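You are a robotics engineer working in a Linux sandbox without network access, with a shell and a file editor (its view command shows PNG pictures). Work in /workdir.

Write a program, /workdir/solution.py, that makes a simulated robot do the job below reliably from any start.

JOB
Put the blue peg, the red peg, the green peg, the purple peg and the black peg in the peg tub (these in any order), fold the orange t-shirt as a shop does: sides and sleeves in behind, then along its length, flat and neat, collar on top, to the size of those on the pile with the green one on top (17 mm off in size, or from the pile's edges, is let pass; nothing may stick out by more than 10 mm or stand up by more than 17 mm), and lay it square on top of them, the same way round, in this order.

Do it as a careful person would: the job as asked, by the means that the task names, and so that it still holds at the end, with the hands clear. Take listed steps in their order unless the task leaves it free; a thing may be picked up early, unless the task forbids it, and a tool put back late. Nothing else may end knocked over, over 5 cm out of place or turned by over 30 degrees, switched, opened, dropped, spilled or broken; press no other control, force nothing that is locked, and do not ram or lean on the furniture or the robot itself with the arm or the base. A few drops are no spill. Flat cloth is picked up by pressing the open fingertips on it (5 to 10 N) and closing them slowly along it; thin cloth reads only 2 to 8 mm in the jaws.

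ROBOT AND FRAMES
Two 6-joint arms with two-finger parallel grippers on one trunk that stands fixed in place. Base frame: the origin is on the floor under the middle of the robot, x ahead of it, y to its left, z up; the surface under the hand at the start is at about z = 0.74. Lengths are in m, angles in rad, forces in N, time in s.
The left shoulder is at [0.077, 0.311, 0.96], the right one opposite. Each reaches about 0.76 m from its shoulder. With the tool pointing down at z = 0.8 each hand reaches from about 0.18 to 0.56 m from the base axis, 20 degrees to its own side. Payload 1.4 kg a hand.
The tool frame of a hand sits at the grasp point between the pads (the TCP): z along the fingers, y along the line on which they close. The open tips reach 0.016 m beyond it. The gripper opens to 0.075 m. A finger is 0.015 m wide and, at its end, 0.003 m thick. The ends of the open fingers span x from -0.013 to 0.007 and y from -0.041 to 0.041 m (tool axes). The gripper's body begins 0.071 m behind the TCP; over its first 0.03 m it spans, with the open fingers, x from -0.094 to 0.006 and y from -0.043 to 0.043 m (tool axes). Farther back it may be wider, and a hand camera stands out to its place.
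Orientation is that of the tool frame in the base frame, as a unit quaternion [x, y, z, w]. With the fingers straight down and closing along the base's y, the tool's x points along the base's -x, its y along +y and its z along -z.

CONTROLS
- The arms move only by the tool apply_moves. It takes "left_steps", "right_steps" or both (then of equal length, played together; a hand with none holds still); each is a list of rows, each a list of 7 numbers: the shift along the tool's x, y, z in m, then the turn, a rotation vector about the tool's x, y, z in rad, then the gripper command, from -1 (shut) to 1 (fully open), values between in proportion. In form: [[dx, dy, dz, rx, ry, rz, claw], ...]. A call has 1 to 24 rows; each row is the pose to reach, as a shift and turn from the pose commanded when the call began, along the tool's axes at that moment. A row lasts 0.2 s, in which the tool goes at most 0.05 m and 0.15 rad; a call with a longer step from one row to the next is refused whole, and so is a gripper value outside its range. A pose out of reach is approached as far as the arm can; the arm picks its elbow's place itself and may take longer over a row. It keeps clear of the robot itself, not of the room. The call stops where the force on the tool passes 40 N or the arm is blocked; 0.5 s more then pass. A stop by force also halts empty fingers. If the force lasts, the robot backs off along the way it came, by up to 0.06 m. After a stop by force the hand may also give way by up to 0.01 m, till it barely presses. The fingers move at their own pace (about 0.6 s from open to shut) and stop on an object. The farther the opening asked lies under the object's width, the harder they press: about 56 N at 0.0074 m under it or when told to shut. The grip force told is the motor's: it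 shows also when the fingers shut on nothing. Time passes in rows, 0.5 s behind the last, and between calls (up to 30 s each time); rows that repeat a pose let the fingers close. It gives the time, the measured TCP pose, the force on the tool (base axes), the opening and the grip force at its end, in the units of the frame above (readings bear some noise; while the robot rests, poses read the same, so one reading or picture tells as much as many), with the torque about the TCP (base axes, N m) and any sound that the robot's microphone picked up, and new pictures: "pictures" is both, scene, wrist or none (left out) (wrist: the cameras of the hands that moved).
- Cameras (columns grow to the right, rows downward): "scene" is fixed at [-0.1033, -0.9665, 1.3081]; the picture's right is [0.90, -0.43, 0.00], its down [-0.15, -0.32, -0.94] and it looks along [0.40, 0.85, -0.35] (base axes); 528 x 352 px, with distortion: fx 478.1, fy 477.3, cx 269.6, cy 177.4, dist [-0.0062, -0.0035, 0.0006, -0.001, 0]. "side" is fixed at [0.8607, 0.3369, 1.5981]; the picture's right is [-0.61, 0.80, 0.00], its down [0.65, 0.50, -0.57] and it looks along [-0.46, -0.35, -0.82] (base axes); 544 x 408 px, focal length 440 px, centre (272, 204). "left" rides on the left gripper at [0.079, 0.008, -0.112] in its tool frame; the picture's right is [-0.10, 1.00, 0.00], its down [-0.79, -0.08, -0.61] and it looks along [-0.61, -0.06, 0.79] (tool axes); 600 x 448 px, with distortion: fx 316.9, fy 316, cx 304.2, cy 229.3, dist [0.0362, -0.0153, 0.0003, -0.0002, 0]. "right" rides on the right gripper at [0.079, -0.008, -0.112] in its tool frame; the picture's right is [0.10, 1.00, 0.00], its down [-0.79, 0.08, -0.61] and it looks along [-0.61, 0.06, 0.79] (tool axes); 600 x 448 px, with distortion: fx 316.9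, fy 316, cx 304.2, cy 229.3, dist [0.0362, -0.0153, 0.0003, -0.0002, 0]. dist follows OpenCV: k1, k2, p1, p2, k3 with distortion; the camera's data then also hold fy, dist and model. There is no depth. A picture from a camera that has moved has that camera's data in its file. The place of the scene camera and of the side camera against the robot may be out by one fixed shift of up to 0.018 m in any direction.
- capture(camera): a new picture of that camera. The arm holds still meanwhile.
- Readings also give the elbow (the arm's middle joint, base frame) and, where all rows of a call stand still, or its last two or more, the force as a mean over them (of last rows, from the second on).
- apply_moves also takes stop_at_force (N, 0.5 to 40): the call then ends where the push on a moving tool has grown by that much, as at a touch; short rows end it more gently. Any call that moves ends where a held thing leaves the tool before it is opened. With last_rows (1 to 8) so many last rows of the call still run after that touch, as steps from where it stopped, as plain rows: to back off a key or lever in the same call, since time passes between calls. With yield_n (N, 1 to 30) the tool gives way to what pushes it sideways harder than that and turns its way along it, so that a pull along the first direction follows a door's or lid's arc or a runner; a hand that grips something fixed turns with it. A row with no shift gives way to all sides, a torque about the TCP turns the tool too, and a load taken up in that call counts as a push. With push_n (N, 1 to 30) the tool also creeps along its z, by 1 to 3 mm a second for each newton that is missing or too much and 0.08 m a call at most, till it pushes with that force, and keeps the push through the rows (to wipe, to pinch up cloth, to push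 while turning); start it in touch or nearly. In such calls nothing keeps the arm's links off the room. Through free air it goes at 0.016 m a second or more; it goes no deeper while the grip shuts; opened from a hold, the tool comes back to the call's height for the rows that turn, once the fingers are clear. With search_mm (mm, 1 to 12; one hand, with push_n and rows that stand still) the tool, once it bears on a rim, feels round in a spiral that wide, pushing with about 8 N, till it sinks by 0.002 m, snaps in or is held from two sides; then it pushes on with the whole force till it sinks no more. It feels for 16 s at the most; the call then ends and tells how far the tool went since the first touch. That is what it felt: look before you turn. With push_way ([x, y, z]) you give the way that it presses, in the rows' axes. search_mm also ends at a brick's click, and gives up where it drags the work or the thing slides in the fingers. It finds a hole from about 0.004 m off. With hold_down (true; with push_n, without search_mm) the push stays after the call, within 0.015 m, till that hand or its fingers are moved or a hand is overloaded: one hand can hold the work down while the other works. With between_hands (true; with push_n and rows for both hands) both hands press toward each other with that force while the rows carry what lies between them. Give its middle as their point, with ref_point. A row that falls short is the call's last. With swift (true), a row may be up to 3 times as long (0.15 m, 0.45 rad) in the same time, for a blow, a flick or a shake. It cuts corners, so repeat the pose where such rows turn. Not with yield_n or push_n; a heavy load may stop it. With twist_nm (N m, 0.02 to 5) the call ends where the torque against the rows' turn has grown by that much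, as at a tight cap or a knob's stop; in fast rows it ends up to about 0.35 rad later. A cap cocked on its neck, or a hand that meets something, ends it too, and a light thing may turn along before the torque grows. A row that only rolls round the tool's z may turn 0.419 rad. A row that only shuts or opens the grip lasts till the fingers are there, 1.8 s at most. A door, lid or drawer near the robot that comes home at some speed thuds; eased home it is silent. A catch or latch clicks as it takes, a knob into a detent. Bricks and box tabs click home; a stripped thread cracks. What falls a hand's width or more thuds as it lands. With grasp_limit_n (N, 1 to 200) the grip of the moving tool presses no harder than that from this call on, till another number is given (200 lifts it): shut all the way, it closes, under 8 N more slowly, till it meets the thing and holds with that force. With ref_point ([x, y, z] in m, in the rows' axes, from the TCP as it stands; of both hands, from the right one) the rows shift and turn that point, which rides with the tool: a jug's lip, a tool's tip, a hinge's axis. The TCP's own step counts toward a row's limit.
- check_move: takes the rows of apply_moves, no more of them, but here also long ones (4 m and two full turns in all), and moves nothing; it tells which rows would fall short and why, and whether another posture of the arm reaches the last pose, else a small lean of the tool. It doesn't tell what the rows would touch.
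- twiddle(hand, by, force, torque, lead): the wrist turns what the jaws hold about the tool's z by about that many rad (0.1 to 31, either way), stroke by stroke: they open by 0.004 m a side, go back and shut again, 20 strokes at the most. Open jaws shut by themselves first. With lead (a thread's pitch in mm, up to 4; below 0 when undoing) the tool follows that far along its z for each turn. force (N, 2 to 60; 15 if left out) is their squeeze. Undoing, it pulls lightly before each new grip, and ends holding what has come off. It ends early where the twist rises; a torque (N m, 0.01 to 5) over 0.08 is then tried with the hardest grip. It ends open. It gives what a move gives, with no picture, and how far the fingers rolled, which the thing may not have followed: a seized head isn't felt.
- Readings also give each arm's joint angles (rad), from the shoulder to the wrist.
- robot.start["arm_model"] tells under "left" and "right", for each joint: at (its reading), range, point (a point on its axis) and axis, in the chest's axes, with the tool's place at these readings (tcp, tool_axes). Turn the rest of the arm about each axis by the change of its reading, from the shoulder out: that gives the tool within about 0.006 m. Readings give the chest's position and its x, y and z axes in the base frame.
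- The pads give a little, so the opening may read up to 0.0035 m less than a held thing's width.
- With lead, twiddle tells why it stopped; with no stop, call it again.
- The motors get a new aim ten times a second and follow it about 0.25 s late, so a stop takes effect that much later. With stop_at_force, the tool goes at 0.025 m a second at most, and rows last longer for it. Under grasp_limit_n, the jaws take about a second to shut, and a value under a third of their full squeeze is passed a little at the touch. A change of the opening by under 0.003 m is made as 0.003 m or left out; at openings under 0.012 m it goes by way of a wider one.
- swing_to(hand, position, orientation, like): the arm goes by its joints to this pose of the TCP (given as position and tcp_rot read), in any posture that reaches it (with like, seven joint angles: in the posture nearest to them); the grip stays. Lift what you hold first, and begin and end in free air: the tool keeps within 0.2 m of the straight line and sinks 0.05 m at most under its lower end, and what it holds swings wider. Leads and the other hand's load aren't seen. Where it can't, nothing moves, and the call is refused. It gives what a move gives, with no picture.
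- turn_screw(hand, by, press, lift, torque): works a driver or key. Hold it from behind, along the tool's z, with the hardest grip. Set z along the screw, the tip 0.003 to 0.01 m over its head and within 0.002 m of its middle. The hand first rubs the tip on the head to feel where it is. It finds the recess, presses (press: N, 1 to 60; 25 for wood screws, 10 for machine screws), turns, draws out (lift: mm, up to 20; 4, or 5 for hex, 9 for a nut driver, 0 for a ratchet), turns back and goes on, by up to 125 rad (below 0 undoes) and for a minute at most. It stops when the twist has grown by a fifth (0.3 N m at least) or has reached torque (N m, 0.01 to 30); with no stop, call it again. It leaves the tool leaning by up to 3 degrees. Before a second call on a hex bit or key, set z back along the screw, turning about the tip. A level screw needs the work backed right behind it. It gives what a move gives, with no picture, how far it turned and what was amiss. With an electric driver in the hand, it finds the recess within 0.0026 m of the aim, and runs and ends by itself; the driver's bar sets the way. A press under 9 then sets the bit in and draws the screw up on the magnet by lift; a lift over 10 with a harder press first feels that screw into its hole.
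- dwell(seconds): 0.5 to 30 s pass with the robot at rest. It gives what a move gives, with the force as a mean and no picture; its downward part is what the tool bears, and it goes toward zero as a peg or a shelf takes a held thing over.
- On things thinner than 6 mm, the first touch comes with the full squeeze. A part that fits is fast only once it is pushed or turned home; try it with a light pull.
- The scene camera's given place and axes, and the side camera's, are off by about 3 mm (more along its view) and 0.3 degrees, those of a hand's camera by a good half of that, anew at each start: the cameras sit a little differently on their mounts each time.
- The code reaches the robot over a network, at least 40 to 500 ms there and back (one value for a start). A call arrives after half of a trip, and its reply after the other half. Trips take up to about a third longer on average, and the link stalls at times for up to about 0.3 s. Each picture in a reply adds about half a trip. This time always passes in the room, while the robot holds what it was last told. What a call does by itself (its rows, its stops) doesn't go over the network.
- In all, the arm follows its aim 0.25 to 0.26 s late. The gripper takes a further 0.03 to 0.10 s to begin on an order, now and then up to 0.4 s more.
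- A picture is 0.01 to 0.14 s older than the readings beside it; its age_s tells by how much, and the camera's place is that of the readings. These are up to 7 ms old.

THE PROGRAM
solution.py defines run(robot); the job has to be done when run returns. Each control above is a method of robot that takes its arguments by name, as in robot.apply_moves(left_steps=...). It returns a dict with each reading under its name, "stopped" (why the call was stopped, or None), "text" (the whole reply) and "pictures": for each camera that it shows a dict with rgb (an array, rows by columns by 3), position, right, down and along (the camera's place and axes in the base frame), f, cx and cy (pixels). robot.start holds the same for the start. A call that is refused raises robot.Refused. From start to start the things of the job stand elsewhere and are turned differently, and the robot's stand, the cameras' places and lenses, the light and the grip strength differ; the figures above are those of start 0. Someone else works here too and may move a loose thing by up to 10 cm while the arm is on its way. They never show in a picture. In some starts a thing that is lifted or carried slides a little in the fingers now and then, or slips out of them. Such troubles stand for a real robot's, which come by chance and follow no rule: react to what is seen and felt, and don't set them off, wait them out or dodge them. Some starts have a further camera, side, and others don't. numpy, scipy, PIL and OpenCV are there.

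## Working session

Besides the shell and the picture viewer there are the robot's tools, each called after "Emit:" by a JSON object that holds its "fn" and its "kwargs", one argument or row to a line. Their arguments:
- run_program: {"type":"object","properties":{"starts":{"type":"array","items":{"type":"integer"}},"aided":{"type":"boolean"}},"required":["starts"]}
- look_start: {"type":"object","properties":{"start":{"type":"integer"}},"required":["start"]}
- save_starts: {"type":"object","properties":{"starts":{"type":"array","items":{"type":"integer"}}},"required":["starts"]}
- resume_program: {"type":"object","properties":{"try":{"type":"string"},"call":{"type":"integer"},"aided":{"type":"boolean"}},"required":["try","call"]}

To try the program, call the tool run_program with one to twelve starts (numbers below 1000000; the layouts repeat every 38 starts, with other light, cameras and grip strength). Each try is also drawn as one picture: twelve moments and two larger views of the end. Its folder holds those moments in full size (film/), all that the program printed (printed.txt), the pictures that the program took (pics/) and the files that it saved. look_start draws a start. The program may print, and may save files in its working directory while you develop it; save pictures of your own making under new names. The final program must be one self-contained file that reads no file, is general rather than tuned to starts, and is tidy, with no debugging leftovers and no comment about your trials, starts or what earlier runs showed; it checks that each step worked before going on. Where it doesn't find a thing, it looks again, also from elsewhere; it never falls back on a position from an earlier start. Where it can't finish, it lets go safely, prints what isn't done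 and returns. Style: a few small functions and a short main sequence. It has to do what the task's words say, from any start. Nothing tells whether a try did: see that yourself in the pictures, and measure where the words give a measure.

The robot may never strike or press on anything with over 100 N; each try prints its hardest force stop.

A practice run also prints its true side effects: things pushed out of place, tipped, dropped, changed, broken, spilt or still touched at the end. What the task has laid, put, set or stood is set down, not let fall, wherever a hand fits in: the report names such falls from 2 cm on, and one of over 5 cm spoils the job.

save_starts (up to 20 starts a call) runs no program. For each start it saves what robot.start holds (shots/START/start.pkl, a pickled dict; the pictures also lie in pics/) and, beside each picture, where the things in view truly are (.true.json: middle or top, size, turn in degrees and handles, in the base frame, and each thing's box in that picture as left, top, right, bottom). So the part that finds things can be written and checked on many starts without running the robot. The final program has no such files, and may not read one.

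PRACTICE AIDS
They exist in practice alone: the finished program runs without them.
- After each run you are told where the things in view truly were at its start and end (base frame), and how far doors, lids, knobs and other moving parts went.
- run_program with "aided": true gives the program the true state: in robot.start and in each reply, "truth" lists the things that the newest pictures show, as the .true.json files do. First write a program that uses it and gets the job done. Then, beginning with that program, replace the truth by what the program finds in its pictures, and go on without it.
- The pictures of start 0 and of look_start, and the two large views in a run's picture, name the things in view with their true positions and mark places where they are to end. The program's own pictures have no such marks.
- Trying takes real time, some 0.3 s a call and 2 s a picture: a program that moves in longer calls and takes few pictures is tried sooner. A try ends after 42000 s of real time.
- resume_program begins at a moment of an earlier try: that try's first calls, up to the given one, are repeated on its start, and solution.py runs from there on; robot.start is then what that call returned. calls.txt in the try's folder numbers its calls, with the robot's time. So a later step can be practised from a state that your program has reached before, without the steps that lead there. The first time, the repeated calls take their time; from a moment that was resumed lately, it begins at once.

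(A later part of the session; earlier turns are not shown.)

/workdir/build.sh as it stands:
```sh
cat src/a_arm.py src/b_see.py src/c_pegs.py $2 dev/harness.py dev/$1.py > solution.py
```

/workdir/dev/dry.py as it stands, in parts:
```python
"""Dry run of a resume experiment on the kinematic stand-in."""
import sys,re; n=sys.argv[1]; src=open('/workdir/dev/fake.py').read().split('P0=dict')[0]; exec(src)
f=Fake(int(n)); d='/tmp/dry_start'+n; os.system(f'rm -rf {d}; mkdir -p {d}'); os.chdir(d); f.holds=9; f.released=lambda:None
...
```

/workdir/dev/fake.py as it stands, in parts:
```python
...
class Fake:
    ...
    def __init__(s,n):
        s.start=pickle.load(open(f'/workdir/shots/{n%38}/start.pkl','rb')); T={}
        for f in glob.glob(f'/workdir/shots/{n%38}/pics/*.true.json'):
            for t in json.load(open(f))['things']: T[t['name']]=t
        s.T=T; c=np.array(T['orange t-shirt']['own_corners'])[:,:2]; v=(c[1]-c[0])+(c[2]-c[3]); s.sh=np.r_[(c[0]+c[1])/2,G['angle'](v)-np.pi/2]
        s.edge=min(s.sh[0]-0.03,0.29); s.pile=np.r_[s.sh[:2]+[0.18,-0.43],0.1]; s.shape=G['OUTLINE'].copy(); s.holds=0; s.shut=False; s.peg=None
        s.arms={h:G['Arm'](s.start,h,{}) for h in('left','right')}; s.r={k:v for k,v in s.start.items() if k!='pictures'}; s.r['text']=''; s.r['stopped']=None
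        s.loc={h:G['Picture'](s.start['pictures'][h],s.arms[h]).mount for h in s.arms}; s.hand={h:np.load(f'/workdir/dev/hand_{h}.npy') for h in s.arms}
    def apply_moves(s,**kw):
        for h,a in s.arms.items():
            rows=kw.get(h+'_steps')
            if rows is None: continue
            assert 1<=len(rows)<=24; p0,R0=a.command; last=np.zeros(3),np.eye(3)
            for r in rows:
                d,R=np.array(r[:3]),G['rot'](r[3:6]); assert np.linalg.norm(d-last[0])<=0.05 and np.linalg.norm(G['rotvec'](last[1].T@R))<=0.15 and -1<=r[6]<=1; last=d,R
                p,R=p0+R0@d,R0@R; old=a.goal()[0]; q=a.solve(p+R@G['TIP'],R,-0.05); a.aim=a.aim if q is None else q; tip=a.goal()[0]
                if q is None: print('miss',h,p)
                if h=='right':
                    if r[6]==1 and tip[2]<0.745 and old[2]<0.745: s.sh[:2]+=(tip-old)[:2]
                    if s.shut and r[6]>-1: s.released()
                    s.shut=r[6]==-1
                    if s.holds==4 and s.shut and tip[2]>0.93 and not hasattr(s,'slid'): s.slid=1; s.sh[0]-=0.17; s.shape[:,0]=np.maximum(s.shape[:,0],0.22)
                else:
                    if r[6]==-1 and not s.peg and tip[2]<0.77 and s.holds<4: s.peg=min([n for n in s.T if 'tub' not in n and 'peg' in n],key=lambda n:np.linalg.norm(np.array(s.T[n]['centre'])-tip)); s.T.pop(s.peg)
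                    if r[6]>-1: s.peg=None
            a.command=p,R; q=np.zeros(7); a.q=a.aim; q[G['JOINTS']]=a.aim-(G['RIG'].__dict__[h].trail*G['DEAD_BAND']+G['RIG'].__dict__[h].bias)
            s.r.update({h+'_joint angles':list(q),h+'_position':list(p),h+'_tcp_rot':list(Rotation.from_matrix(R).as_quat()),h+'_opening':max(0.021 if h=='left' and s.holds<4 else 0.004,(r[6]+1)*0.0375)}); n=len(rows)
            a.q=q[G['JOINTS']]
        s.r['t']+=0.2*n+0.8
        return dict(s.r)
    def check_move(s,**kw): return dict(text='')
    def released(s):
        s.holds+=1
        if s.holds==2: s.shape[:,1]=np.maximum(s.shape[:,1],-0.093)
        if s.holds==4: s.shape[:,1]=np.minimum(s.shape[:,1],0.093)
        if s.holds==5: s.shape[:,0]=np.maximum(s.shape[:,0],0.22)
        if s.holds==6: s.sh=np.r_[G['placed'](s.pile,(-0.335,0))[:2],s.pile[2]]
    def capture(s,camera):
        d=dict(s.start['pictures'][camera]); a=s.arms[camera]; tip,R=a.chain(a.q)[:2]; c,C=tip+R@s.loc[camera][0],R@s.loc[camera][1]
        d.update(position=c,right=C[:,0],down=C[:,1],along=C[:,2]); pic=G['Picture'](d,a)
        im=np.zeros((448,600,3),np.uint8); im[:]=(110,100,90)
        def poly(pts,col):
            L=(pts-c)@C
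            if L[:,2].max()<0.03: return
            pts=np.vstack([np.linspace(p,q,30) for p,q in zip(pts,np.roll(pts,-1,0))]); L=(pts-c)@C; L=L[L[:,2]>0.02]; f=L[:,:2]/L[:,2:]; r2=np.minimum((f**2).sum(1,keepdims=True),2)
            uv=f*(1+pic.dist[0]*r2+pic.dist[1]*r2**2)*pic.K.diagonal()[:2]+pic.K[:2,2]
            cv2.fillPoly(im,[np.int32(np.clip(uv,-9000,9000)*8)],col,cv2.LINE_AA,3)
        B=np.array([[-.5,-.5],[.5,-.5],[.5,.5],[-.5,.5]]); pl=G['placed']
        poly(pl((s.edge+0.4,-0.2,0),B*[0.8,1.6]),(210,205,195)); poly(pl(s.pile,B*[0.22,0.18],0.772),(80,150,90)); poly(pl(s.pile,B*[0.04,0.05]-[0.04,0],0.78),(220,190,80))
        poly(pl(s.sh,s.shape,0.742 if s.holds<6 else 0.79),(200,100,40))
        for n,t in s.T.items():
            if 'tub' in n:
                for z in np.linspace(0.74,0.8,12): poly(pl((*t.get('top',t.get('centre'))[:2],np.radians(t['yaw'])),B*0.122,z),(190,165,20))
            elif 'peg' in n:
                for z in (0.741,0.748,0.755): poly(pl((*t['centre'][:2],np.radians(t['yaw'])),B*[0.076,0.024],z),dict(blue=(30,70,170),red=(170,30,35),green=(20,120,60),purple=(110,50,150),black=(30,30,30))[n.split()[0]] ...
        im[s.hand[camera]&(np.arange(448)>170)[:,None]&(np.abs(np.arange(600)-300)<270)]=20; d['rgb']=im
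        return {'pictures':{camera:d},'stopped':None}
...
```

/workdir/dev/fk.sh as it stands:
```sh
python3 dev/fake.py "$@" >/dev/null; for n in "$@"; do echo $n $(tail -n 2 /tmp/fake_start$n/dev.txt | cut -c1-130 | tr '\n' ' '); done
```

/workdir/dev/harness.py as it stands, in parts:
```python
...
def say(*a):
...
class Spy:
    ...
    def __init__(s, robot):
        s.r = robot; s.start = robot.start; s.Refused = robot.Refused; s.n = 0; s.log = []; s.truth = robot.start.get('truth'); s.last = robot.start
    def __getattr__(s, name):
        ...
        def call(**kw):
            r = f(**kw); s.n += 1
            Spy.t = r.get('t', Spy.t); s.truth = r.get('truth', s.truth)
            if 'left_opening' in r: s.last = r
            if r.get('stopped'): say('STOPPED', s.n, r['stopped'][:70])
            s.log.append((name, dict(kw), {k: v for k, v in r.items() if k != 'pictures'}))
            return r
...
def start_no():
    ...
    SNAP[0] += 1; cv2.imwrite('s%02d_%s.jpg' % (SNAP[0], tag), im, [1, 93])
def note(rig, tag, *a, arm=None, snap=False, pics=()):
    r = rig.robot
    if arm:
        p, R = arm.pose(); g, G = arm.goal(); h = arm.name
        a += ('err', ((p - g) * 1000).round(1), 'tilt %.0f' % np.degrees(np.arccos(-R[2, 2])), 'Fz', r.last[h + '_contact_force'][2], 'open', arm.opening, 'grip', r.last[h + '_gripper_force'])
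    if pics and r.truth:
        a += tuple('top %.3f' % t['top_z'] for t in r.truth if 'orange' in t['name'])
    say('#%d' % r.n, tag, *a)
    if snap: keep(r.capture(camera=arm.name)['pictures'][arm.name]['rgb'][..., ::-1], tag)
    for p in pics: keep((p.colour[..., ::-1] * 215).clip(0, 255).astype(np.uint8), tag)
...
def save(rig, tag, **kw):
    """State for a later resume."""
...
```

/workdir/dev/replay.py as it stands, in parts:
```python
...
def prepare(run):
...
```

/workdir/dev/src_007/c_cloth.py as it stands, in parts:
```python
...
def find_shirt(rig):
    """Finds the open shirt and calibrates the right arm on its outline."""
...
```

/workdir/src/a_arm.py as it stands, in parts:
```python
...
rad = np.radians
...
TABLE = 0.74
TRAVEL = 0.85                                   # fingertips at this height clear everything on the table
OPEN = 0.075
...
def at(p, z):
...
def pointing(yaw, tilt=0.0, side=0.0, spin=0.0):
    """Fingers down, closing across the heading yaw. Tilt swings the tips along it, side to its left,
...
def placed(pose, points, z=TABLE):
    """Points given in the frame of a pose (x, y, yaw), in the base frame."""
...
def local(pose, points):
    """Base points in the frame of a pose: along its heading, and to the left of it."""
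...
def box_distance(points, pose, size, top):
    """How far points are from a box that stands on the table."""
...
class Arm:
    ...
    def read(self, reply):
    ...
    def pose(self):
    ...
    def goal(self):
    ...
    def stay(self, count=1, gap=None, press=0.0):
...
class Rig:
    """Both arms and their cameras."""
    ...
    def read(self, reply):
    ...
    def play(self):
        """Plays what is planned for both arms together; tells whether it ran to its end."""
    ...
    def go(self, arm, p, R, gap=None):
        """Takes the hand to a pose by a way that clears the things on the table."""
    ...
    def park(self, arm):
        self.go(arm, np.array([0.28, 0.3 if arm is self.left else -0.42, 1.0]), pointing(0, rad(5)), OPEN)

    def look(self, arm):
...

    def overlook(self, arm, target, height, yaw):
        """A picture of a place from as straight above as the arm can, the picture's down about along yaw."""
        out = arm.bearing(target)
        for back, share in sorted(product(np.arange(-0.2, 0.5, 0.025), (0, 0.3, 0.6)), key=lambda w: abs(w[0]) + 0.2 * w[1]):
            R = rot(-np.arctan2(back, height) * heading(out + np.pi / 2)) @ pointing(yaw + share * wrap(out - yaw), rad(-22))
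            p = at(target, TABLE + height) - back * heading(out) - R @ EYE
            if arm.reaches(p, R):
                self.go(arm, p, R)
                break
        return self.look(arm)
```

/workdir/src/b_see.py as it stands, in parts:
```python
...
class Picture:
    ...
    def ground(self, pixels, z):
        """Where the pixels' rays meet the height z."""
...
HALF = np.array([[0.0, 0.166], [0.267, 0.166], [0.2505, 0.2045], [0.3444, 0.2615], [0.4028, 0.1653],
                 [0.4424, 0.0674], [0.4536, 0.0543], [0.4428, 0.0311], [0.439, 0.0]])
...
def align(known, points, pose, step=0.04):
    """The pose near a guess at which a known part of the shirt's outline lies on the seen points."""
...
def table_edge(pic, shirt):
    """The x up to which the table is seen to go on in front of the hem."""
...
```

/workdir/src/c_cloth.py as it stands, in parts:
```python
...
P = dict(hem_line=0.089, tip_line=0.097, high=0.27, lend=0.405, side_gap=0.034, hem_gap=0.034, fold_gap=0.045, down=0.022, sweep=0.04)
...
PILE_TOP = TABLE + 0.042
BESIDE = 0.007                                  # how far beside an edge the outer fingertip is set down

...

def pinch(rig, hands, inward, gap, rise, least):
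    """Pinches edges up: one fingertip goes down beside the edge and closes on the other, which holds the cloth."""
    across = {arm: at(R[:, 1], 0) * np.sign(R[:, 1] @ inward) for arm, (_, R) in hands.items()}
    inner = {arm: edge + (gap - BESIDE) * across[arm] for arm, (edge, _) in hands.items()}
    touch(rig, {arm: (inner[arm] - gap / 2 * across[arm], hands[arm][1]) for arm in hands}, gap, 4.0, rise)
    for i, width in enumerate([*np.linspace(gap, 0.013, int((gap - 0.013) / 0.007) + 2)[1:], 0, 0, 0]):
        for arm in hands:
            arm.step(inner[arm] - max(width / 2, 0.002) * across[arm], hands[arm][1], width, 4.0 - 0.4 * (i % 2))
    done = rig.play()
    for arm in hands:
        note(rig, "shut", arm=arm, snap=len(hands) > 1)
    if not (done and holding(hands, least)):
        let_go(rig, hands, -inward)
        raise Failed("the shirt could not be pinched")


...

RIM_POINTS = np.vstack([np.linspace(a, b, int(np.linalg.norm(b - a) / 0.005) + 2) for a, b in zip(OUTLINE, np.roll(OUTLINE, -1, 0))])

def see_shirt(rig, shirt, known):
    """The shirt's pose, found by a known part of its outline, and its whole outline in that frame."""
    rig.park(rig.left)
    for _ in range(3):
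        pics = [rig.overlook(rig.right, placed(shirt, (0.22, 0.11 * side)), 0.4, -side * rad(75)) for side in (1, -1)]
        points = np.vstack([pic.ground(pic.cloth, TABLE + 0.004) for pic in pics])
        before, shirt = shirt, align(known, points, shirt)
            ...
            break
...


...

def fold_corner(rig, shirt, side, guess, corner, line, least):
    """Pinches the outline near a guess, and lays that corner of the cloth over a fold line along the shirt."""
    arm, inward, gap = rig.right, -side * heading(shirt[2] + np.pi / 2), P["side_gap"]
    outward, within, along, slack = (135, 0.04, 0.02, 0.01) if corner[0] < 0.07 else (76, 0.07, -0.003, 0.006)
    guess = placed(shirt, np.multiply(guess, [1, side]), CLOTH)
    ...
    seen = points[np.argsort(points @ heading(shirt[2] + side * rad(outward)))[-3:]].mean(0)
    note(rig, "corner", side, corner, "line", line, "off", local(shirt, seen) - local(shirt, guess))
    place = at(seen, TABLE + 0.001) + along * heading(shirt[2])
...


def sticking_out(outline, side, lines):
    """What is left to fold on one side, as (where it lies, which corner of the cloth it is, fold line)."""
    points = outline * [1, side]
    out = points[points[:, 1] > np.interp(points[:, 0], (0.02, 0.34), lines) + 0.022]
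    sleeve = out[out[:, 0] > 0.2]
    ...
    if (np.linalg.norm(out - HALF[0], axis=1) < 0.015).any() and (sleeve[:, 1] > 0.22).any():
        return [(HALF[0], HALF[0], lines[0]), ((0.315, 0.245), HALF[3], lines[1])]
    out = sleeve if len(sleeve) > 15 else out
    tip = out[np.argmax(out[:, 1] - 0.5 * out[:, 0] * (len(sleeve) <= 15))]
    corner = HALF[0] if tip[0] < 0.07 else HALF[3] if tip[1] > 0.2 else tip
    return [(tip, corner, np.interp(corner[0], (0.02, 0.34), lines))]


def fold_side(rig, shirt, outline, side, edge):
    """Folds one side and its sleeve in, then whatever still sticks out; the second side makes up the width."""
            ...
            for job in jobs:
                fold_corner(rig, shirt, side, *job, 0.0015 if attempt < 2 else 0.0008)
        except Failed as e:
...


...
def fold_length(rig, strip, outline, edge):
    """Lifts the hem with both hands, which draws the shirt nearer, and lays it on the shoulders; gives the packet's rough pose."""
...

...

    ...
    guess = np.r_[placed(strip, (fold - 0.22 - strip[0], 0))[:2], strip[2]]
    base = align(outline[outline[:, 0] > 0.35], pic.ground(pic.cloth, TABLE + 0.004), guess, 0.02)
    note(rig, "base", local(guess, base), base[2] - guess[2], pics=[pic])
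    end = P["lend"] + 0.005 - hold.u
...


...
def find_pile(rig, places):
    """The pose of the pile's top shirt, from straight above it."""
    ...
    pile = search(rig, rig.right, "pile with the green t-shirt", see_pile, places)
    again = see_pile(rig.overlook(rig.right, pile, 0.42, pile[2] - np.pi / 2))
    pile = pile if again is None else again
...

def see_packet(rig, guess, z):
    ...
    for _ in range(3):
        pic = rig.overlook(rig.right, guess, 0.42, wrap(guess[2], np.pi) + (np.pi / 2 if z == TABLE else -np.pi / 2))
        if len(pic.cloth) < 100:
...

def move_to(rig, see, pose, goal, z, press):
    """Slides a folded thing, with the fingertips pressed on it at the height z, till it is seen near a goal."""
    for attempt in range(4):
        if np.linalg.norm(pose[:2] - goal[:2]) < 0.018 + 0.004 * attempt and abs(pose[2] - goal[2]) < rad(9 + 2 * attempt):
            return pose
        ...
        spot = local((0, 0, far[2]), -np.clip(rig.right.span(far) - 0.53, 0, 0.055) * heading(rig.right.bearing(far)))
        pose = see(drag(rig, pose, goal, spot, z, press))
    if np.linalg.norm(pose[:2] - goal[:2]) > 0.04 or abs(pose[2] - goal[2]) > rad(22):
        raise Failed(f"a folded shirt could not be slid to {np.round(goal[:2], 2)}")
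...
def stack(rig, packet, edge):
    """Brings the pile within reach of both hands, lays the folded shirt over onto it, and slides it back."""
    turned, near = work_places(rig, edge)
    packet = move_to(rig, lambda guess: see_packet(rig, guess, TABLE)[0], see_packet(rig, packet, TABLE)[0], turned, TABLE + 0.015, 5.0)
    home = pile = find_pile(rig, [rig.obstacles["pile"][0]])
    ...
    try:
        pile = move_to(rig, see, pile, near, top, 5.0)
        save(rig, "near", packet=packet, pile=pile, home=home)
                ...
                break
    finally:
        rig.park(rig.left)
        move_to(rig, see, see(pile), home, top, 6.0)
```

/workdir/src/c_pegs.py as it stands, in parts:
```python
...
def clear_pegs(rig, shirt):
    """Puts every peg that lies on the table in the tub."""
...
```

```bash
cd /workdir && python3 - <<'E'
s=open('src/c_cloth.py').read()
def rep(a,b,n=1):
    global s
    assert s.count(a)>=1,a
    s=s.replace(a,b)
rep('''def fold_corner(rig, shirt, side, guess, corner, line, least):
    """Pinches the outline near a guess, and lays that corner of the cloth over a fold line along the shirt."""''','''def fold_corner(rig, shirt, side, guess, corner, lines, least):
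    """Pinches the outline near a guess and lays it over the fold line, as the given corner of the open shirt or as it lies."""''')
rep("if corner[0] < 0.07 else (76","if guess[0] < 0.07 else (76")
rep('''    note(rig, "corner", side, corner, "line", line,''','''    corner = local(shirt, seen) * [1, side] if corner is None else corner
    line = np.interp(corner[0], ALONG, lines)
    note(rig, "corner", side, corner, "line", line,''')
rep('''    """What is left to fold on one side, as (where it lies, which corner of the cloth it is, fold line)."""''','''    """What is left to fold on one side, as (where it lies, which corner of the open shirt it is, if known)."""''')
rep("np.interp(points[:, 0], (0.02, 0.34), lines)","np.interp(points[:, 0], ALONG, lines)")
rep('''        return [(HALF[0], HALF[0], lines[0]), ((0.315, 0.245), HALF[3], lines[1])]
    out = sleeve if len(sleeve) > 15 else out
    tip = out[np.argmax(out[:, 1] - 0.5 * out[:, 0] * (len(sleeve) <= 15))]
    corner = HALF[0] if tip[0] < 0.07 else HALF[3] if tip[1] > 0.2 else tip
    return [(tip, corner, np.interp(corner[0], (0.02, 0.34), lines))]
''','''        return [(HALF[0], HALF[0]), ((0.315, 0.245), HALF[3])]
    tip = sleeve[sleeve[:, 1].argmax()] if len(sleeve) > 15 else out[(out @ [-0.4, 1]).argmax()]
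    return [(tip, HALF[0] if tip[0] < 0.07 else HALF[3] if tip[1] > 0.2 else None)]
''')
rep("*job, 0.0015 if","*job, lines, 0.0015 if")
rep("RIM_POINTS = ","ALONG = 0.02, 0.34                              # how far from the hem the fold lines are given\nRIM_POINTS = ")
rep("def move_to(rig, see, pose, goal, z, press):","def move_to(rig, see, pose, goal, z, within):")
rep("< 0.018 + 0.004 * attempt and abs(pose[2] - goal[2]) < rad(9 + 2 * attempt):","< within + 0.003 * attempt and abs(pose[2] - goal[2]) < 8 * within + 0.03 * attempt:")
rep("spot, z, press))\n    if np","spot, z, 5.5))\n    if np")
rep("turned, TABLE + 0.015, 5.0)","turned, TABLE + 0.015, 0.02)")
rep("pile, near, top, 5.0)","pile, near, top, 0.018)")
rep("home, top, 6.0)","home, top, 0.027)")
rep('''    finally:
        rig.park(rig.left)
''','''    finally:
        put_down(rig)
        rig.park(rig.left)
''')
rep('''def pinch(rig,''','''def put_down(rig):
    """Lowers whatever the hands still hold, and opens them."""
    for arm in rig.arms:
        p = arm.goal()[0]
        if arm.gap == 0 and arm.opening > 0.0008:
            tops = [box[2] for box in rig.obstacles.values() if box[2] < TRAVEL and box_distance(at(p, 0)[None], *box)[0] < 0.03]
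            with suppress(Failed):
                arm.line(at(p, max([TABLE, *tops]) + 0.02), pace=0.015)
    rig.play()
    for arm in rig.arms:
        if arm.gap == 0:
            arm.stay(3, gap=0.04)
    rig.play()


def pinch(rig,''')
open('src/c_cloth.py','w').write(s)
s=open('src/a_arm.py').read()
rep('''        self.go(arm, np.array([0.28, 0.3 if arm is self.left else -0.42, 1.0]), pointing(0, rad(5)), OPEN)
''','''        place = np.array([0.28, 0.3 if arm is self.left else -0.42, 1.0])
        if np.linalg.norm(arm.goal()[0] - place) > 0.01:
            self.go(arm, place, pointing(0, rad(5)), OPEN)
''')
rep("                self.go(arm, p, R)\n                break","                self.go(arm, p, R, OPEN if arm.gap else None)\n                break")
open('src/a_arm.py','w').write(s)
s=open('dev/harness.py').read()
rep('''def note(rig, tag, *a, arm=None, snap=False, pics=()):
    r = rig.robot
''','''def note(rig, tag, *a, arm=None, snap=False, pics=(), truth=None):
    r = Spy.me
    for t in (r.truth or []) if truth else []:
        if truth + ' t-shirt' in t['name']: a += ('TRUE', t['centre'][:2], t.get('yaw', ''))
''')
rep("s.r = robot; s.start","Spy.me = s; s.r = robot; s.start")
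rep("            if r.get('stopped'): say('STOPPED', s.n, r['stopped'][:70])\n","            if r.get('stopped'): say('STOPPED', s.n, r['stopped'][:90])\n            elif 'out of reach' in r.get('text', ''): say('SHORT', s.n, r['text'].split('as the arm can:')[-1].split('\\n')[0][:100])\n")
open('dev/harness.py','w').write(s)
E
cat > dev/x9.py <<'E'

ORDER = [1, 35, 21, 33, 11, 34, 27, 0, 17, 24, 10, 25]
def experiment(robot):
    k = ORDER.index(start_no() % 38) if start_no() % 38 in ORDER else 0
    P.update(fold_gap=(0.045, 0.038)[k % 2], sweep=(0.04, 0.04, 0.055)[k % 3], good=0.008); say(P)
    rig = Rig(robot)
    rig.park(rig.left)
    shirt = find_shirt(rig)
    try:
        clear_pegs(rig, shirt)
    except Failed as e:
        say('PEGS FAILED', e); put_down(rig); rig.park(rig.left)
    say('pegs done', '#%d' % robot.n)
    find_pile(rig, placed(shirt, [(0.17, -0.42), (0.17, -0.55), (0.0, -0.45), (0.33, -0.45)]))
    shirt, outline = see_shirt(rig, shirt, RIM_POINTS)
    edge = table_edge(rig.overlook(rig.right, shirt, 0.35, rad(-80)), shirt)
    for side in (-1, 1):
        shirt, outline = fold_side(rig, shirt, outline, side, edge)
    save(rig, 'strip', shirt=shirt, outline=outline, edge=edge)
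    packet = fold_length(rig, shirt, outline, edge); save(rig, 'packet', packet=packet, edge=edge)
    stack(rig, packet, edge)
    rig.park(rig.right)
    say('FINISHED')
E
python3 - <<'E'
s=open('/workdir/dev/fake.py').read()
a=s.index("                if h=='right':\n                    if r[6]==1"); b=s.index("            a.command=p,R; q=")
s=s[:a]+'''                if h=='right':
                    if r[6]==1 and s.old is not None: s.pressed(old,tip,s.old,R)
                    s.old=R
                    if s.shut and r[6]>-1: s.released(tip)
                    s.shut=r[6]==-1
                    if s.holds==4 and s.shut and tip[2]>0.97 and not hasattr(s,'slid'): s.slid=1; s.sh[0]=tip[0]-0.027-0.18; s.shape[:,0]=np.maximum(s.shape[:,0],0.22)
                else:
                    if r[6]==-1 and not s.peg and tip[2]<0.77 and s.holds<4: s.peg=min([n for n in s.T if 'tub' not in n and 'peg' in n],key=lambda n:np.linalg.norm(np.array(s.T[n]['centre'])-tip)); s.T.pop(s.peg)
                    if r[6]>-1: s.peg=None
'''+s[b:]
a=s.index("    def released(s):"); b=s.index("    def capture")
s=s[:a]+'''    old=None
    def pressed(s,a,b,Ra,Rb):
        da=G['wrap'](G['angle'](Rb[:,1])-G['angle'](Ra[:,1])) if s.holds>=5 else 0
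        def move(p): p[:2]=b[:2]+(G['rot']([0,0,da])@np.r_[p[:2]-a[:2],0])[:2]; p[2]+=da
        z=max(a[2],b[2])
        if (np.abs(G['local'](s.pile,a))<[0.11,0.09]).all():
            if z<(0.808 if s.holds>5 else 0.79):
                move(s.pile)
                if s.holds>5: move(s.sh)
        elif z<(0.762 if s.holds==5 else 0.748): move(s.sh)
    def released(s,tip):
        s.holds+=1
        if s.holds==2: s.shape[:,1]=np.maximum(s.shape[:,1],-0.093)
        if s.holds==4: s.shape[:,1]=np.minimum(s.shape[:,1],0.093)
        if s.holds==5: s.shape[:,0]=np.maximum(s.shape[:,0],0.225)
        if s.holds>=6: s.sh=np.r_[G['placed'](s.pile,(-0.339+(0.015 if s.holds==6 else 0),0))[:2],s.pile[2]]
'''+s[b:]
s=s.replace("s.pile=np.r_[s.sh[:2]+[0.18,-0.43],0.1]; s.shape=G['OUTLINE'].copy()","s.pile=np.r_[s.sh[:2]+[0.18,-0.43],0.1] if 'folded green t-shirt' not in T else np.r_[T['folded green t-shirt']['centre'][:2],np.radians(T['folded green t-shirt']['yaw']+90)]; s.shape=G['RIM_POINTS'][::3].copy()")
s=s.replace("np.linspace(p,q,30)","np.linspace(p,q,30 if len(pts)<9 else 2)")
open('/workdir/dev/fake.py','w').write(s)
E
sh build.sh x9 src/c_cloth.py && time sh dev/fk.sh 35 && sed -n '/pegs done/,$p' /tmp/fake_start35/dev.txt | cut -c1-170
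```

```text
35 Failed: an edge of the shirt is not where it should be
[189.6|   4] pegs done #91
[194.8|   4] #95 pile [ 0.5038 -0.6229  0.1014]
[206.2|   4] #100 shirt [ 0.3224 -0.1938 -0.0269] [-0.0006  0.      0.    ]
[214.6|   4] #103 slide [-0.01 -0.03  0.  ] edge 0.2974 room 0.0438 0.0419 far 0.0537 0.0302
[220.6|   4] #106 touch err [-3.1 -0.  -9.1] tilt 1 Fz 0.5 open 0.075 grip 0.1
[222.2|   4] #107 lag err [-2.7  0.3 -7.9] tilt 1 Fz 0.5 open 0.075 grip 0.1
[223.4|   4] #108 dragged [ 0.    -0.     0.008] err [-2.7  0.3 -8. ] tilt 1 Fz 0.5 open 0.075 grip 0.1
[236.8|   5] #114 shirt [ 0.3211 -0.2282 -0.0269] [ 0.0088 -0.0044  0.    ]
[240.4|   5] #116 corner -1 [0.    0.166] line 0.089 off [ 0.0009 -0.0001]
[243.2|   5] #118 touch err [-1.3  0.3 -5.3] tilt 4 Fz 0.5 open 0.034 grip 0.1
[245.4|   5] #119 shut err [-1.3  0.1 -5.2] tilt 4 Fz 0.5 open 0.004 grip 0.1
[247.6|   5] #120 laid err [-0. -0. -0.] tilt 15 Fz 0.5 open 0.004 grip 0.1
[253.2|   5] #123 corner -1 [0.3444 0.2615] line 0.097 off [ 0.0291 -0.016 ]
[256.0|   5] #125 touch err [-21.3   5.8 -27.9] tilt 30 Fz 0.5 open 0.034 grip 0.1
[258.2|   5] #126 shut err [-21.6   5.4 -27.7] tilt 30 Fz 0.5 open 0.004 grip 0.1
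[262.8|   5] #127 laid err [-0.  0.  0.] tilt 38 Fz 0.5 open 0.004 grip 0.1
[278.4|   5] #133 shirt [ 0.3209 -0.2284 -0.0285] [-0.0002 -0.0002 -0.0016]
[278.4|   5] #133 slide [-0.01 -0.06  0.  ] edge 0.2974 room 0.075 0.1267 far 0.0356 0.0005
[285.4|   5] #136 touch err [ -3.1  -0.3 -10.1] tilt 1 Fz 0.5 open 0.075 grip 0.1
[287.6|   5] #137 lag err [-2.8  0.3 -8.7] tilt 1 Fz 0.5 open 0.075 grip 0.1
[288.8|   5] #138 dragged [ 0.     -0.      0.0088] err [-2.8  0.3 -8.8] tilt 1 Fz 0.5 open 0.075 grip 0.1
[301.4|   5] #144 shirt [ 0.3103 -0.2897 -0.0285] [-0.0006 -0.0012  0.    ]
[301.4|   5] #144 right edge off [ 0.0041 -0.0013]
[305.4|   5] #146 corner 1 [0.    0.166] line 0.0863 off [ 0.0007 -0.0002]
[308.2|   5] #148 touch err [-1.3 -1.5 -6.4] tilt 4 Fz 0.5 open 0.034 grip 0.1
[310.4|   6] #149 shut err [-1.3 -1.3 -6.1] tilt 4 Fz 0.5 open 0.004 grip 0.1
[312.6|   6] #150 laid err [-0.  -0.  -0.1] tilt 15 Fz 0.5 open 0.004 grip 0.1
[318.2|   6] #153 corner 1 [0.3444 0.2615] line 0.0979 off [0.0284 0.0164]
[321.0|   6] #155 touch err [-22.4  -8.3 -32.7] tilt 40 Fz 0.5 open 0.034 grip 0.1
[323.2|   6] #156 shut err [-22.8  -8.  -32.4] tilt 40 Fz 0.5 open 0.004 grip 0.1
[327.6|   6] #157 laid err [-0. -0. -0.] tilt 29 Fz 0.5 open 0.004 grip 0.1
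[341.2|   6] #163 shirt [ 0.3108 -0.2893 -0.0269] [0.0005 0.0004 0.0016]
[341.2|   6] saved strip call 163
[341.2|   6] #163 slide [0.   0.15 0.  ] edge 0.2974 room 0.1263 0.1495 far 0.1055 0.0001
[347.0|   6] #166 touch err [ -3.1   0.  -10.1] tilt 1 Fz 0.5 open 0.075 grip 0.1
[350.6|   6] #167 lag err [ -6.3  -2.5 -10.3] tilt 9 Fz 0.5 open 0.075 grip 0.1
[351.8|   6] #168 dragged [-0.     -0.      0.0106] err [ -6.3  -2.5 -10.6] tilt 8 Fz 0.5 open 0.075 grip 0.1
[365.0|   6] #174 shirt [ 0.3102 -0.1403 -0.0285] [-0.0006 -0.001  -0.0016]
[365.0|   6] #174 strip [0.094  0.0939 0.0925 0.0924 0.0924] [0.0933 0.0935 0.0939 0.0937 0.0924] length [0.0011 0.4495]
[367.8|   6] #176 grip right [ 0.0012 -0.0718] offset [-0.0007 -0.0028  0.    ]
[373.0|   6] #178 grip left [0.0015 0.0715] offset [-0.0001  0.0039  0.    ]
[376.2|   6] #180 touch err [-9.4 -4.4 -5.3] tilt 24 Fz 0.5 open 0.034 grip 0.1
[376.2|   6] #181 touch err [ -9.7  14.1 -14.1] tilt 22 Fz 0.2 open 0.034 grip 0.0
[378.4|   6] #183 shut err [-9.6 -4.3 -5.7] tilt 24 Fz 0.5 open 0.004 grip 0.1
[378.4|   6] #184 shut err [-10.   13.9 -14.5] tilt 22 Fz 0.2 open 0.004 grip 0.0
[382.8|   7] #186 carried True err [ 0.   0.  -0.1] tilt 27 Fz 0.5 open 0.004 grip 0.1
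[382.8|   7] #187 carried True err [ 0.  -0.1 -0.1] tilt 27 Fz 0.2 open 0.004 grip 0.0
[386.6|   7] #189 carried True err [-0.   0.  -0.1] tilt 26 Fz 0.5 open 0.004 grip 0.1
[386.6|   7] #190 carried True err [ 0.  -0.1 -0.1] tilt 31 Fz 0.2 open 0.004 grip 0.0
[386.6|   7] #192 base [ 0.0033 -0.0131] 0.0156
[388.8|   7] #193 carried True err [-0.   0.  -0.1] tilt 28 Fz 0.5 open 0.004 grip 0.1
[388.8|   7] #194 carried True err [ 0.1 -0.1 -0.1] tilt 46 Fz 0.2 open 0.004 grip 0.0
[390.8|   7] saved packet call 196
[397.4|   7] #199 packet [ 0.4567 -0.151  -0.0262] [0.2222 0.1837] fit [0.2099 0.181 ] 0.0002
[408.6|   7] #203 touch err [ -8.7  -6.5 -14.7] tilt 2 Fz 0.5 open 0.075 grip 0.1
[418.4|   7] #205 lag err [ -9.7  -4.4 -15.4] tilt 2 Fz 0.5 open 0.075 grip 0.1
[419.8|   7] #206 dragged [0.0002 0.     0.0161] err [ -9.9  -4.4 -16. ] tilt 3 Fz 0.5 open 0.075 grip 0.1
[423.6|   7] #209 packet [ 0.3994 -0.0111  3.2321] [0.2224 0.1839] fit [0.2086 0.1801] 0.0002
[432.4|   7] #214 pile [ 0.5038 -0.6229  0.1009]
[439.6|   7] #217 touch err [-12.9   9.1 -22.8] tilt 12 Fz 0.5 open 0.075 grip 0.1
[448.0|   7] #219 lag err [-3.2 -2.  -9.7] tilt 1 Fz 0.5 open 0.075 grip 0.1
[449.2|   7] #220 dragged [0.     0.     0.0099] err [-3.2 -2.  -9.8] tilt 1 Fz 0.5 open 0.075 grip 0.1
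[464.2|   8] #226 pile [ 0.4261 -0.2448 -0.0057]
[464.2|   8] saved near call 226
[471.4|   8] #229 packet [ 0.3995 -0.0106  3.233 ] [0.2223 0.184 ] fit [0.209  0.1803] 0.0002
[474.2|   8] #231 grip right [-0.111   0.0697] offset [ 0.0065 -0.0016  0.    ]
[479.0|   8] #233 grip left [-0.1111 -0.0696] offset [0.0058 0.0081 0.    ]
[482.2|   8] #235 touch err [ -8.1  -6.6 -15.2] tilt 24 Fz 0.5 open 0.038 grip 0.1
[482.2|   8] #236 touch err [ -9.7   7.2 -14.7] tilt 24 Fz 0.2 open 0.038 grip 0.0
[484.4|   8] #238 shut err [ -8.1  -6.7 -14.3] tilt 24 Fz 0.5 open 0.004 grip 0.1
[484.4|   8] #239 shut err [ -9.6   7.3 -14. ] tilt 24 Fz 0.2 open 0.004 grip 0.0
[489.0|   8] #241 carried True err [ 0.   0.  -0.1] tilt 28 Fz 0.5 open 0.004 grip 0.1
[489.0|   8] #242 carried True err [ 0.1 -0.1 -0.1] tilt 41 Fz 0.2 open 0.004 grip 0.0
[494.0|   8] #244 carried True err [ 0.  0. -0.] tilt 34 Fz 0.5 open 0.004 grip 0.1
[494.0|   8] #245 carried True err [ 0.1 -0.1 -0. ] tilt 54 Fz 0.2 open 0.004 grip 0.0
[498.2|   8] #247 carried True err [ 0.   0.  -0.1] tilt 37 Fz 0.5 open 0.004 grip 0.1
[498.2|   8] #248 carried True err [ 0.  -0.2 -0.1] tilt 37 Fz 0.2 open 0.004 grip 0.0
[498.2|   8] #249 down err [ 0.  -0.2 -0.1] tilt 37 Fz 0.2 open 0.004 grip 0.0
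[498.2|   8] #249 down err [ 0.   0.  -0.1] tilt 37 Fz 0.5 open 0.004 grip 0.1
[510.8|   8] #254 packet [ 0.439  -0.245  -0.0048] [0.2253 0.1858] fit [0.2124 0.1829] 0.0002
[510.8|   8] #254 LAID [ 0.0129 -0.0032] 0.0495 [0.2253 0.1858]
[511.8|   8] #256 packet [ 0.4395 -0.2449 -0.0049] [0.2245 0.1858] fit [0.2124 0.1829] 0.0002
[511.8|   8] #256 RETRY an edge of the shirt is not where it should be
[512.8|   8] #258 packet [ 0.4395 -0.2449 -0.0049] [0.2245 0.1858] fit [0.2124 0.1829] 0.0002
[512.8|   8] #258 RETRY an edge of the shirt is not where it should be
[513.8|   8] #260 packet [ 0.4395 -0.2449 -0.0049] [0.2245 0.1858] fit [0.2124 0.1829] 0.0002
[514.8|   8] #262 packet [ 0.439  -0.245  -0.0054] [0.2253 0.1858] fit [0.2125 0.1829] 0.0002
[521.4|   8] #265 touch err [ -3.4  -2.1 -11.8] tilt 1 Fz 0.5 open 0.075 grip 0.1
[529.8|   8] #267 lag err [-11.    7.7 -20.6] tilt 12 Fz 0.5 open 0.075 grip 0.1
[531.2|   8] #268 dragged [-0.0002  0.0002  0.0215] err [-10.7   7.5 -21.5] tilt 12 Fz 0.5 open 0.075 grip 0.1
[536.6|   9] #271 packet [ 0.5092 -0.6222  0.0954] [0.2253 0.1862] fit [0.2094 0.18  ] 0.0003
[536.6|   9] 1143, in take
    return pose, size[0] / 2, Hold(rig, pose, outline, z, P["fold_gap"])
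                              ~~~~^^^^^^^^^^^^^^^^^^^^^^^^^^^^^^^^^^^^^^
  File "solution.py", line 908, in __init__
    u, v = grip(outline, side)
           ~~~~^^^^^^^^^^^^^^^
  File "solution.py", line 904, in grip
    return median(points[(np.abs(side * points[:, 1] - v) < 0.012) & (np.abs(points[:, 0] - end) < 0.04), 0]), side * v
           ~~~~~~^^^^^^^^^^^^^^^^^^^^^^^^^^^^^^^^^^^^^^^^^^^^^^^^^^^^^^^^^^^^^^^^^^^^^^^^^^^^^^^^^^^^^^^^^^^^
  File "solution.py", line 547, in median
    raise Failed("an edge of the shirt is not where it should be")
Failed: an edge of the shirt is not where it should be

real	0m8.982s
user	0m9.800s
sys	0m0.141s
```

```bash
cd /workdir && python3 - <<'E'
s=open('src/a_arm.py').read()
s=s.replace("self.go(arm, p, R, OPEN if arm.gap else None)","self.go(arm, p, R, gap)").replace("def overlook(self, arm, target, height, yaw):","def overlook(self, arm, target, height, yaw, gap=None):")
open('src/a_arm.py','w').write(s)
s=open('src/c_cloth.py').read()
s=s.replace("0.4, -side * rad(75))","0.4, -side * rad(75), NARROW)").replace("0.42, pile[2] - np.pi / 2))","0.42, pile[2] - np.pi / 2, NARROW))").replace("else -np.pi / 2))","else -np.pi / 2), NARROW)")
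s=s.replace("BESIDE = 0.007 ","NARROW = 0.016                                  # with this opening the fingers hide little of a picture\nBESIDE = 0.007 ")
open('src/c_cloth.py','w').write(s)
E
cat > dev/r9.py <<'E'
import sys; sys.path.insert(0,'/workdir/dev'); from replay import *
N={}; exec(open('/workdir/src/a_arm.py').read()+open('/workdir/src/b_see.py').read(),N)
G,rb=prepare(sys.argv[1]); cp=G['cloth_points']; S={}
def neck():
    for _,_,r in rb.log[:rb.i][::-1]:
        for t in r.get('truth') or []:
            if 'orange' in t['name']: return np.array(t['neck'][:2])
ss=G['see_strip']
def s2(rig,guess):
    look=G['Rig'].look; got=[]
    G['Rig'].look=lambda s,a:(got.append(look(s,a)),got[-1])[1]
    r=ss(rig,guess); G['Rig'].look=look
    S.update(strip=r[0],outline=cp(got,r[0],0.744),neck=neck()); return r
G['see_strip']=s2
def c2(pics,frame,z=0.745):
    if len(pics)==2:
        pic=pics[1]; strip,o=S['strip'],S['outline']; pts=pic.ground(pic.cloth,0.744)
        guess=np.r_[G['placed'](strip,(-(G['P']['high']-0.09),0))[:2],strip[2]]
        b=N['align'](o[o[:,0]>0.35],pts,guess,0.02)
        moved=G['placed'](b,(0.44,0))[:2]-G['placed'](strip,(0.44,0))[:2]
        print(sys.argv[1],'moved',moved.round(4),'true',(neck()-S['neck']).round(3),'err',((moved-neck()+S['neck'])*1e3).round(),'turn',np.degrees(b[2]-strip[2]).round(1))
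        x0,y0=guess[0]+0.55,guess[1]+0.2; im=G['ortho'](pic,0.744,(x0-0.4,x0),(y0-0.4,y0),0.0015)
        for p in G['placed'](b,o[o[:,0]>0.35][::4]): cv2.circle(im,(int((y0-p[1])/0.0015),int((x0-p[0])/0.0015)),1,(255,0,0),-1)
        cv2.imwrite('/tmp/base_%s.png'%sys.argv[1],im); raise Done
    return cp(pics,frame,z)
G['cloth_points']=c2; go(G,rb)
E
for s in 0 10 11 17 21 24 25 27 33 34 35; do echo 013_start$s; done | xargs -P2 -n1 python3 dev/r9.py 2>&1 | tail -12; python3 dev/mont.py dev/a.png 6 1 /tmp/base_013*.png
```

```text
013_start10 moved [-0.1173 -0.0159] true [-0.112 -0.012] err [-5. -4.] turn -3.0
013_start0 moved [-0.104   0.0125] true [-0.101  0.009] err [-3.  3.] turn 2.3
013_start17 moved [-0.2041  0.0234] true [-0.202  0.026] err [-2. -3.] turn 1.3
013_start11 moved [-0.1183  0.0046] true [-0.115  0.002] err [-3.  3.] turn 1.3
013_start21 moved [-0.19   -0.0594] true [-0.194 -0.051] err [ 4. -8.] turn -4.6
013_start24 moved [-0.1633  0.0036] true [-0.164 -0.001] err [1. 5.] turn 2.0
013_start25 moved [-0.1822 -0.049 ] true [-0.184 -0.047] err [ 2. -2.] turn 1.3
013_start27 moved [-0.1553 -0.0156] true [-0.151 -0.018] err [-4.  2.] turn -1.6
013_start33 moved [-0.1479  0.0483] true [-0.15   0.036] err [ 2. 12.] turn -0.5
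013_start34 moved [-0.1895 -0.0122] true [-0.191 -0.018] err [2. 6.] turn 2.9
013_start35 moved [-0.1218 -0.0243] true [-0.122 -0.018] err [ 0. -6.] turn -5.6
```

View /workdir/dev/a.png

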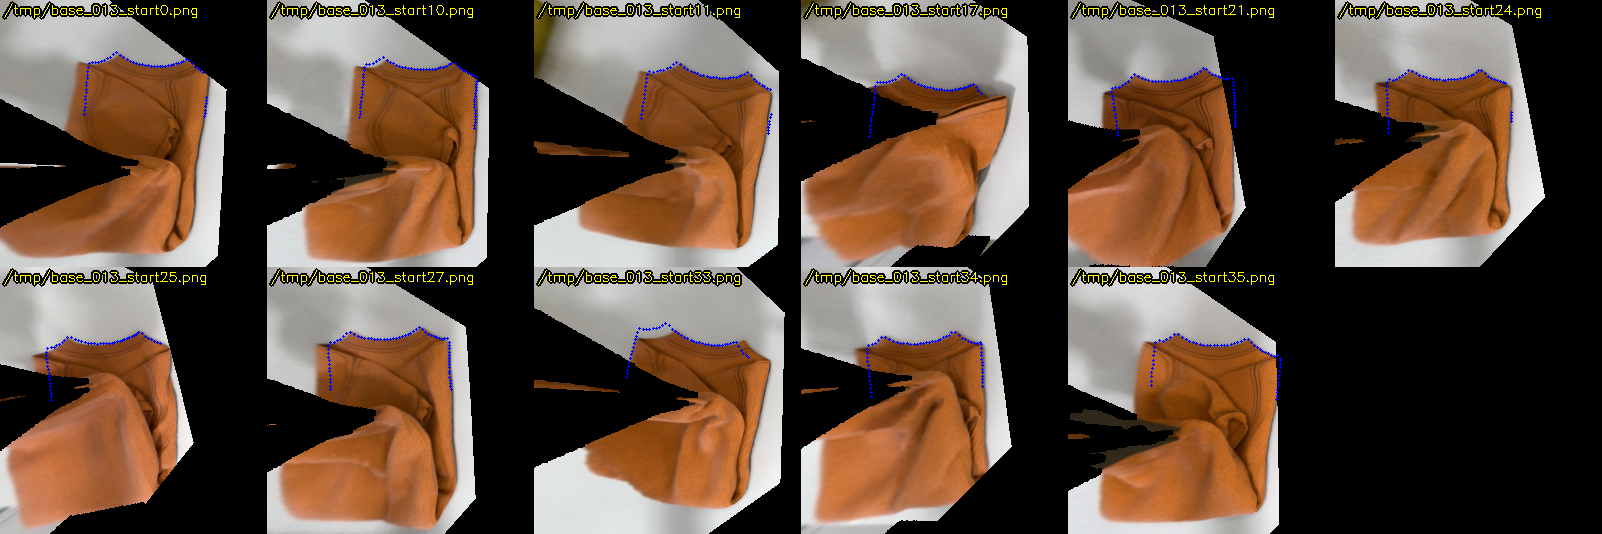

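```bash
cd /workdir && python3 - <<'E'
s=open('dev/r9.py').read()
a=s.index("        b=N['align']"); b=s.index("        x0,y0")
s=s[:a]+'''        out=[]
        for sel in ((o[:,0]>0.35)&(o[:,1]<0.07),(o[:,0]>0.4)&(np.abs(o[:,1])<0.075),(o[:,0]>0.28)&(o[:,1]<0.07)):
            b=N['align'](o[sel],pts,guess,0.02)
            moved=G['placed'](b,(0.44,0))[:2]-G['placed'](strip,(0.44,0))[:2]
            out+=[((moved-neck()+S['neck'])*1e3).round(),np.degrees(b[2]-strip[2]).round(1)]
        print(sys.argv[1],*out)
'''+s[b:].replace("o[o[:,0]>0.35]","o[sel]")
open('dev/r9.py','w').write(s)
E
for s in 0 10 11 17 21 24 25 27 33 34 35; do echo 013_start$s; done | xargs -P2 -n1 python3 dev/r9.py 2>&1 | tail -12; python3 dev/mont.py dev/a.png 6 1 /tmp/base_013*.png
```

```text
013_start10 [-5. -3.] -2.3 [-4. -7.] 1.3 [-4. -2.] -1.3
013_start0 [-3.  3.] 2.2 [-3.  1.] 3.4 [-3.  0.] -1.6
013_start17 [-3. -2.] 3.2 [-1. -1.] -0.2 [-4. -3.] 3.9
013_start11 [-3.  2.] 0.5 [-4.  0.] 1.5 [-2.  8.] 0.9
013_start21 [ 4. -7.] -5.9 [ 4. -8.] -4.4 [ 4. -5.] -6.4
013_start24 [0. 4.] 1.8 [0. 3.] 2.0 [1. 8.] 1.6
013_start25 [1. 1.] 3.3 [1. 1.] 3.3 [ 2. -2.] 0.5
013_start27 [-5.  6.] 0.2 [-4. -1.] -1.3 [-4.  5.] -1.3
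013_start34 [2. 5.] 2.5 [1. 9.] 1.9 [2. 6.] 2.6
013_start33 [-2.  2.] 6.2 [-2.  1.] 6.5 [-2.  3.] 5.0
013_start35 [-0. -7.] -5.6 [-0. -9.] -5.7 [-0. -7.] -7.3
```

View /workdir/dev/a.png

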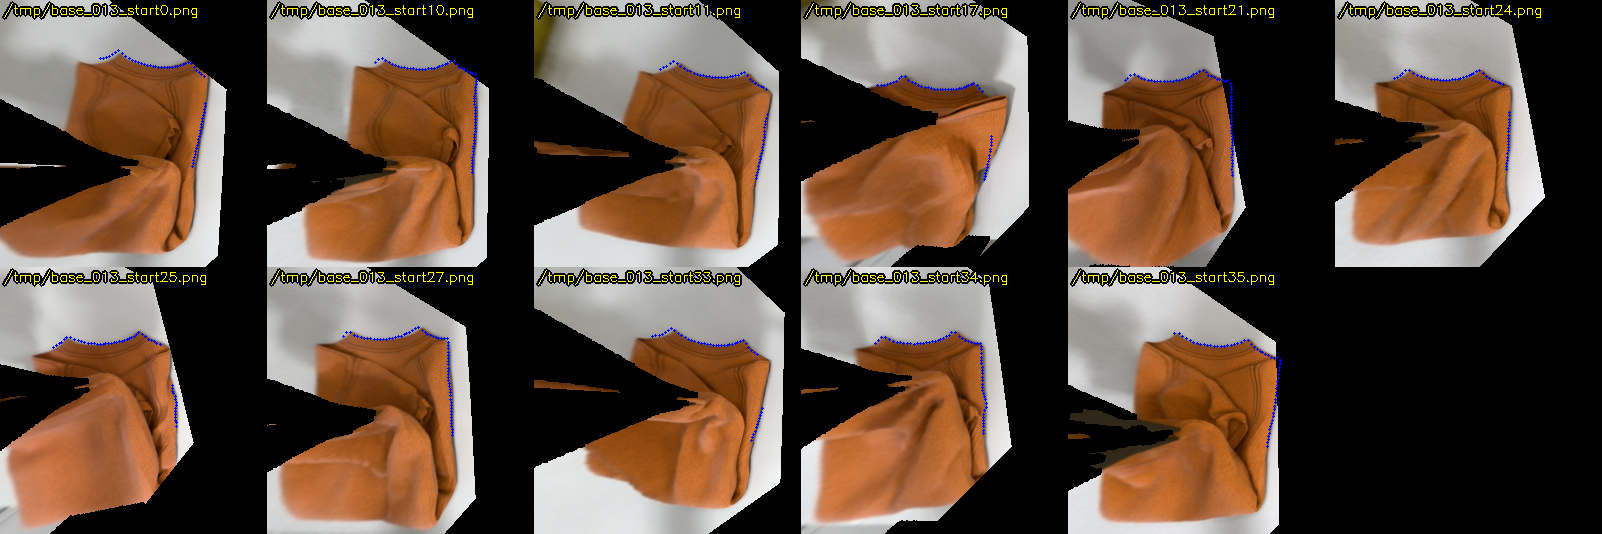

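```bash
cd /workdir && python3 - <<'E'
s=open('src/c_cloth.py').read()
s=s.replace("base = align(outline[outline[:, 0] > 0.35], pic.ground(pic.cloth, TABLE + 0.004), guess, 0.02)","base = align(outline[(outline[:, 0] > 0.3) & (outline[:, 1] < 0.07)], pic.ground(pic.cloth, TABLE + 0.004) - hold.offsets[rig.right], guess, 0.02)")
s=s.replace('''note(rig, "base", local(guess, base), base[2] - guess[2], pics=[pic])''','''note(rig, "base", local(guess, placed(base, (0.4, 0))) - (0.4, 0), base[2] - guess[2], pics=[pic])''')
open('src/c_cloth.py','w').write(s)
E
sh build.sh x9 src/c_cloth.py && (sh dev/fk.sh $(seq 0 18) > /tmp/o1 & sh dev/fk.sh $(seq 19 37) > /tmp/o2; wait); cat /tmp/o1 /tmp/o2 | cut -c1-200; grep -h RETRY /tmp/fake_start*/dev.txt | cut -c14- | sed 's/#[0-9]* //' | sort | uniq -c
```

```text
0 Failed: an edge of the shirt is not where it should be
1 Failed: the pile with the green t-shirt was not found
2 [550.0| 31] #289 packet [ 0.5044 -0.545 0.0691] [0.2251 0.1861] fit [0.21 0.1821] 0.0002 [554.0| 31] FINISHED
3 Failed: the place [ 0.3 -0.3 0.81] is out of the right arm's reach
4 Failed: the pile with the green t-shirt was not found
5 Failed: the pile with the green t-shirt was not found
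6 Failed: the folded shirt was not found
7 Failed: the pile with the green t-shirt was not found
8 Failed: the pile with the green t-shirt was not found
9 KeyError: 'tub'
10 Failed: the pile with the green t-shirt was not found
11 Failed: an edge of the shirt is not where it should be
12 Failed: the pile with the green t-shirt was not found
13 Failed: the folded shirt was not found
14 Failed: the pile with the green t-shirt was not found
15 Failed: the pile with the green t-shirt was not found
16 Failed: the pile with the green t-shirt was not found
17 Failed: the place [ 0.29 -0.3 0.81] is out of the right arm's reach
18 [538.2| 176] #283 packet [ 0.4799 -0.7129 0.0926] [0.225 0.1867] fit [0.21 0.1786] 0.0002 [541.8| 176] FINISHED
19 [516.2| 10] #267 packet [ 0.5029 -0.7023 0.0941] [0.225 0.1864] fit [0.2096 0.179 ] 0.0002 [519.8| 10] FINISHED
20 Failed: the pile with the green t-shirt was not found
21 Failed: the pile with the green t-shirt was not found
22 Failed: the folded shirt was not found
23 Failed: an edge of the shirt is not where it should be
24 [555.0| 56] #281 packet [ 0.5625 -0.6742 0.0792] [0.2253 0.1862] fit [0.208 0.179] 0.0002 [559.0| 56] FINISHED
25 Failed: the pile with the green t-shirt was not found
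26 Failed: the folded shirt was not found
27 Failed: the pile with the green t-shirt was not found
28 Failed: the pile with the green t-shirt was not found
29 Failed: the pile with the green t-shirt was not found
30 Failed: the pile with the green t-shirt was not found
31 Failed: the pile with the green t-shirt was not found
32 Failed: the pile with the green t-shirt was not found
33 Failed: the pile with the green t-shirt was not found
34 Failed: an edge of the shirt is not where it should be
35 Failed: an edge of the shirt is not where it should be
36 Failed: the pile with the green t-shirt was not found
37 Failed: the pile with the green t-shirt was not found
     10 RETRY an edge of the shirt is not where it should be
      8 RETRY the folded shirt was not found
```

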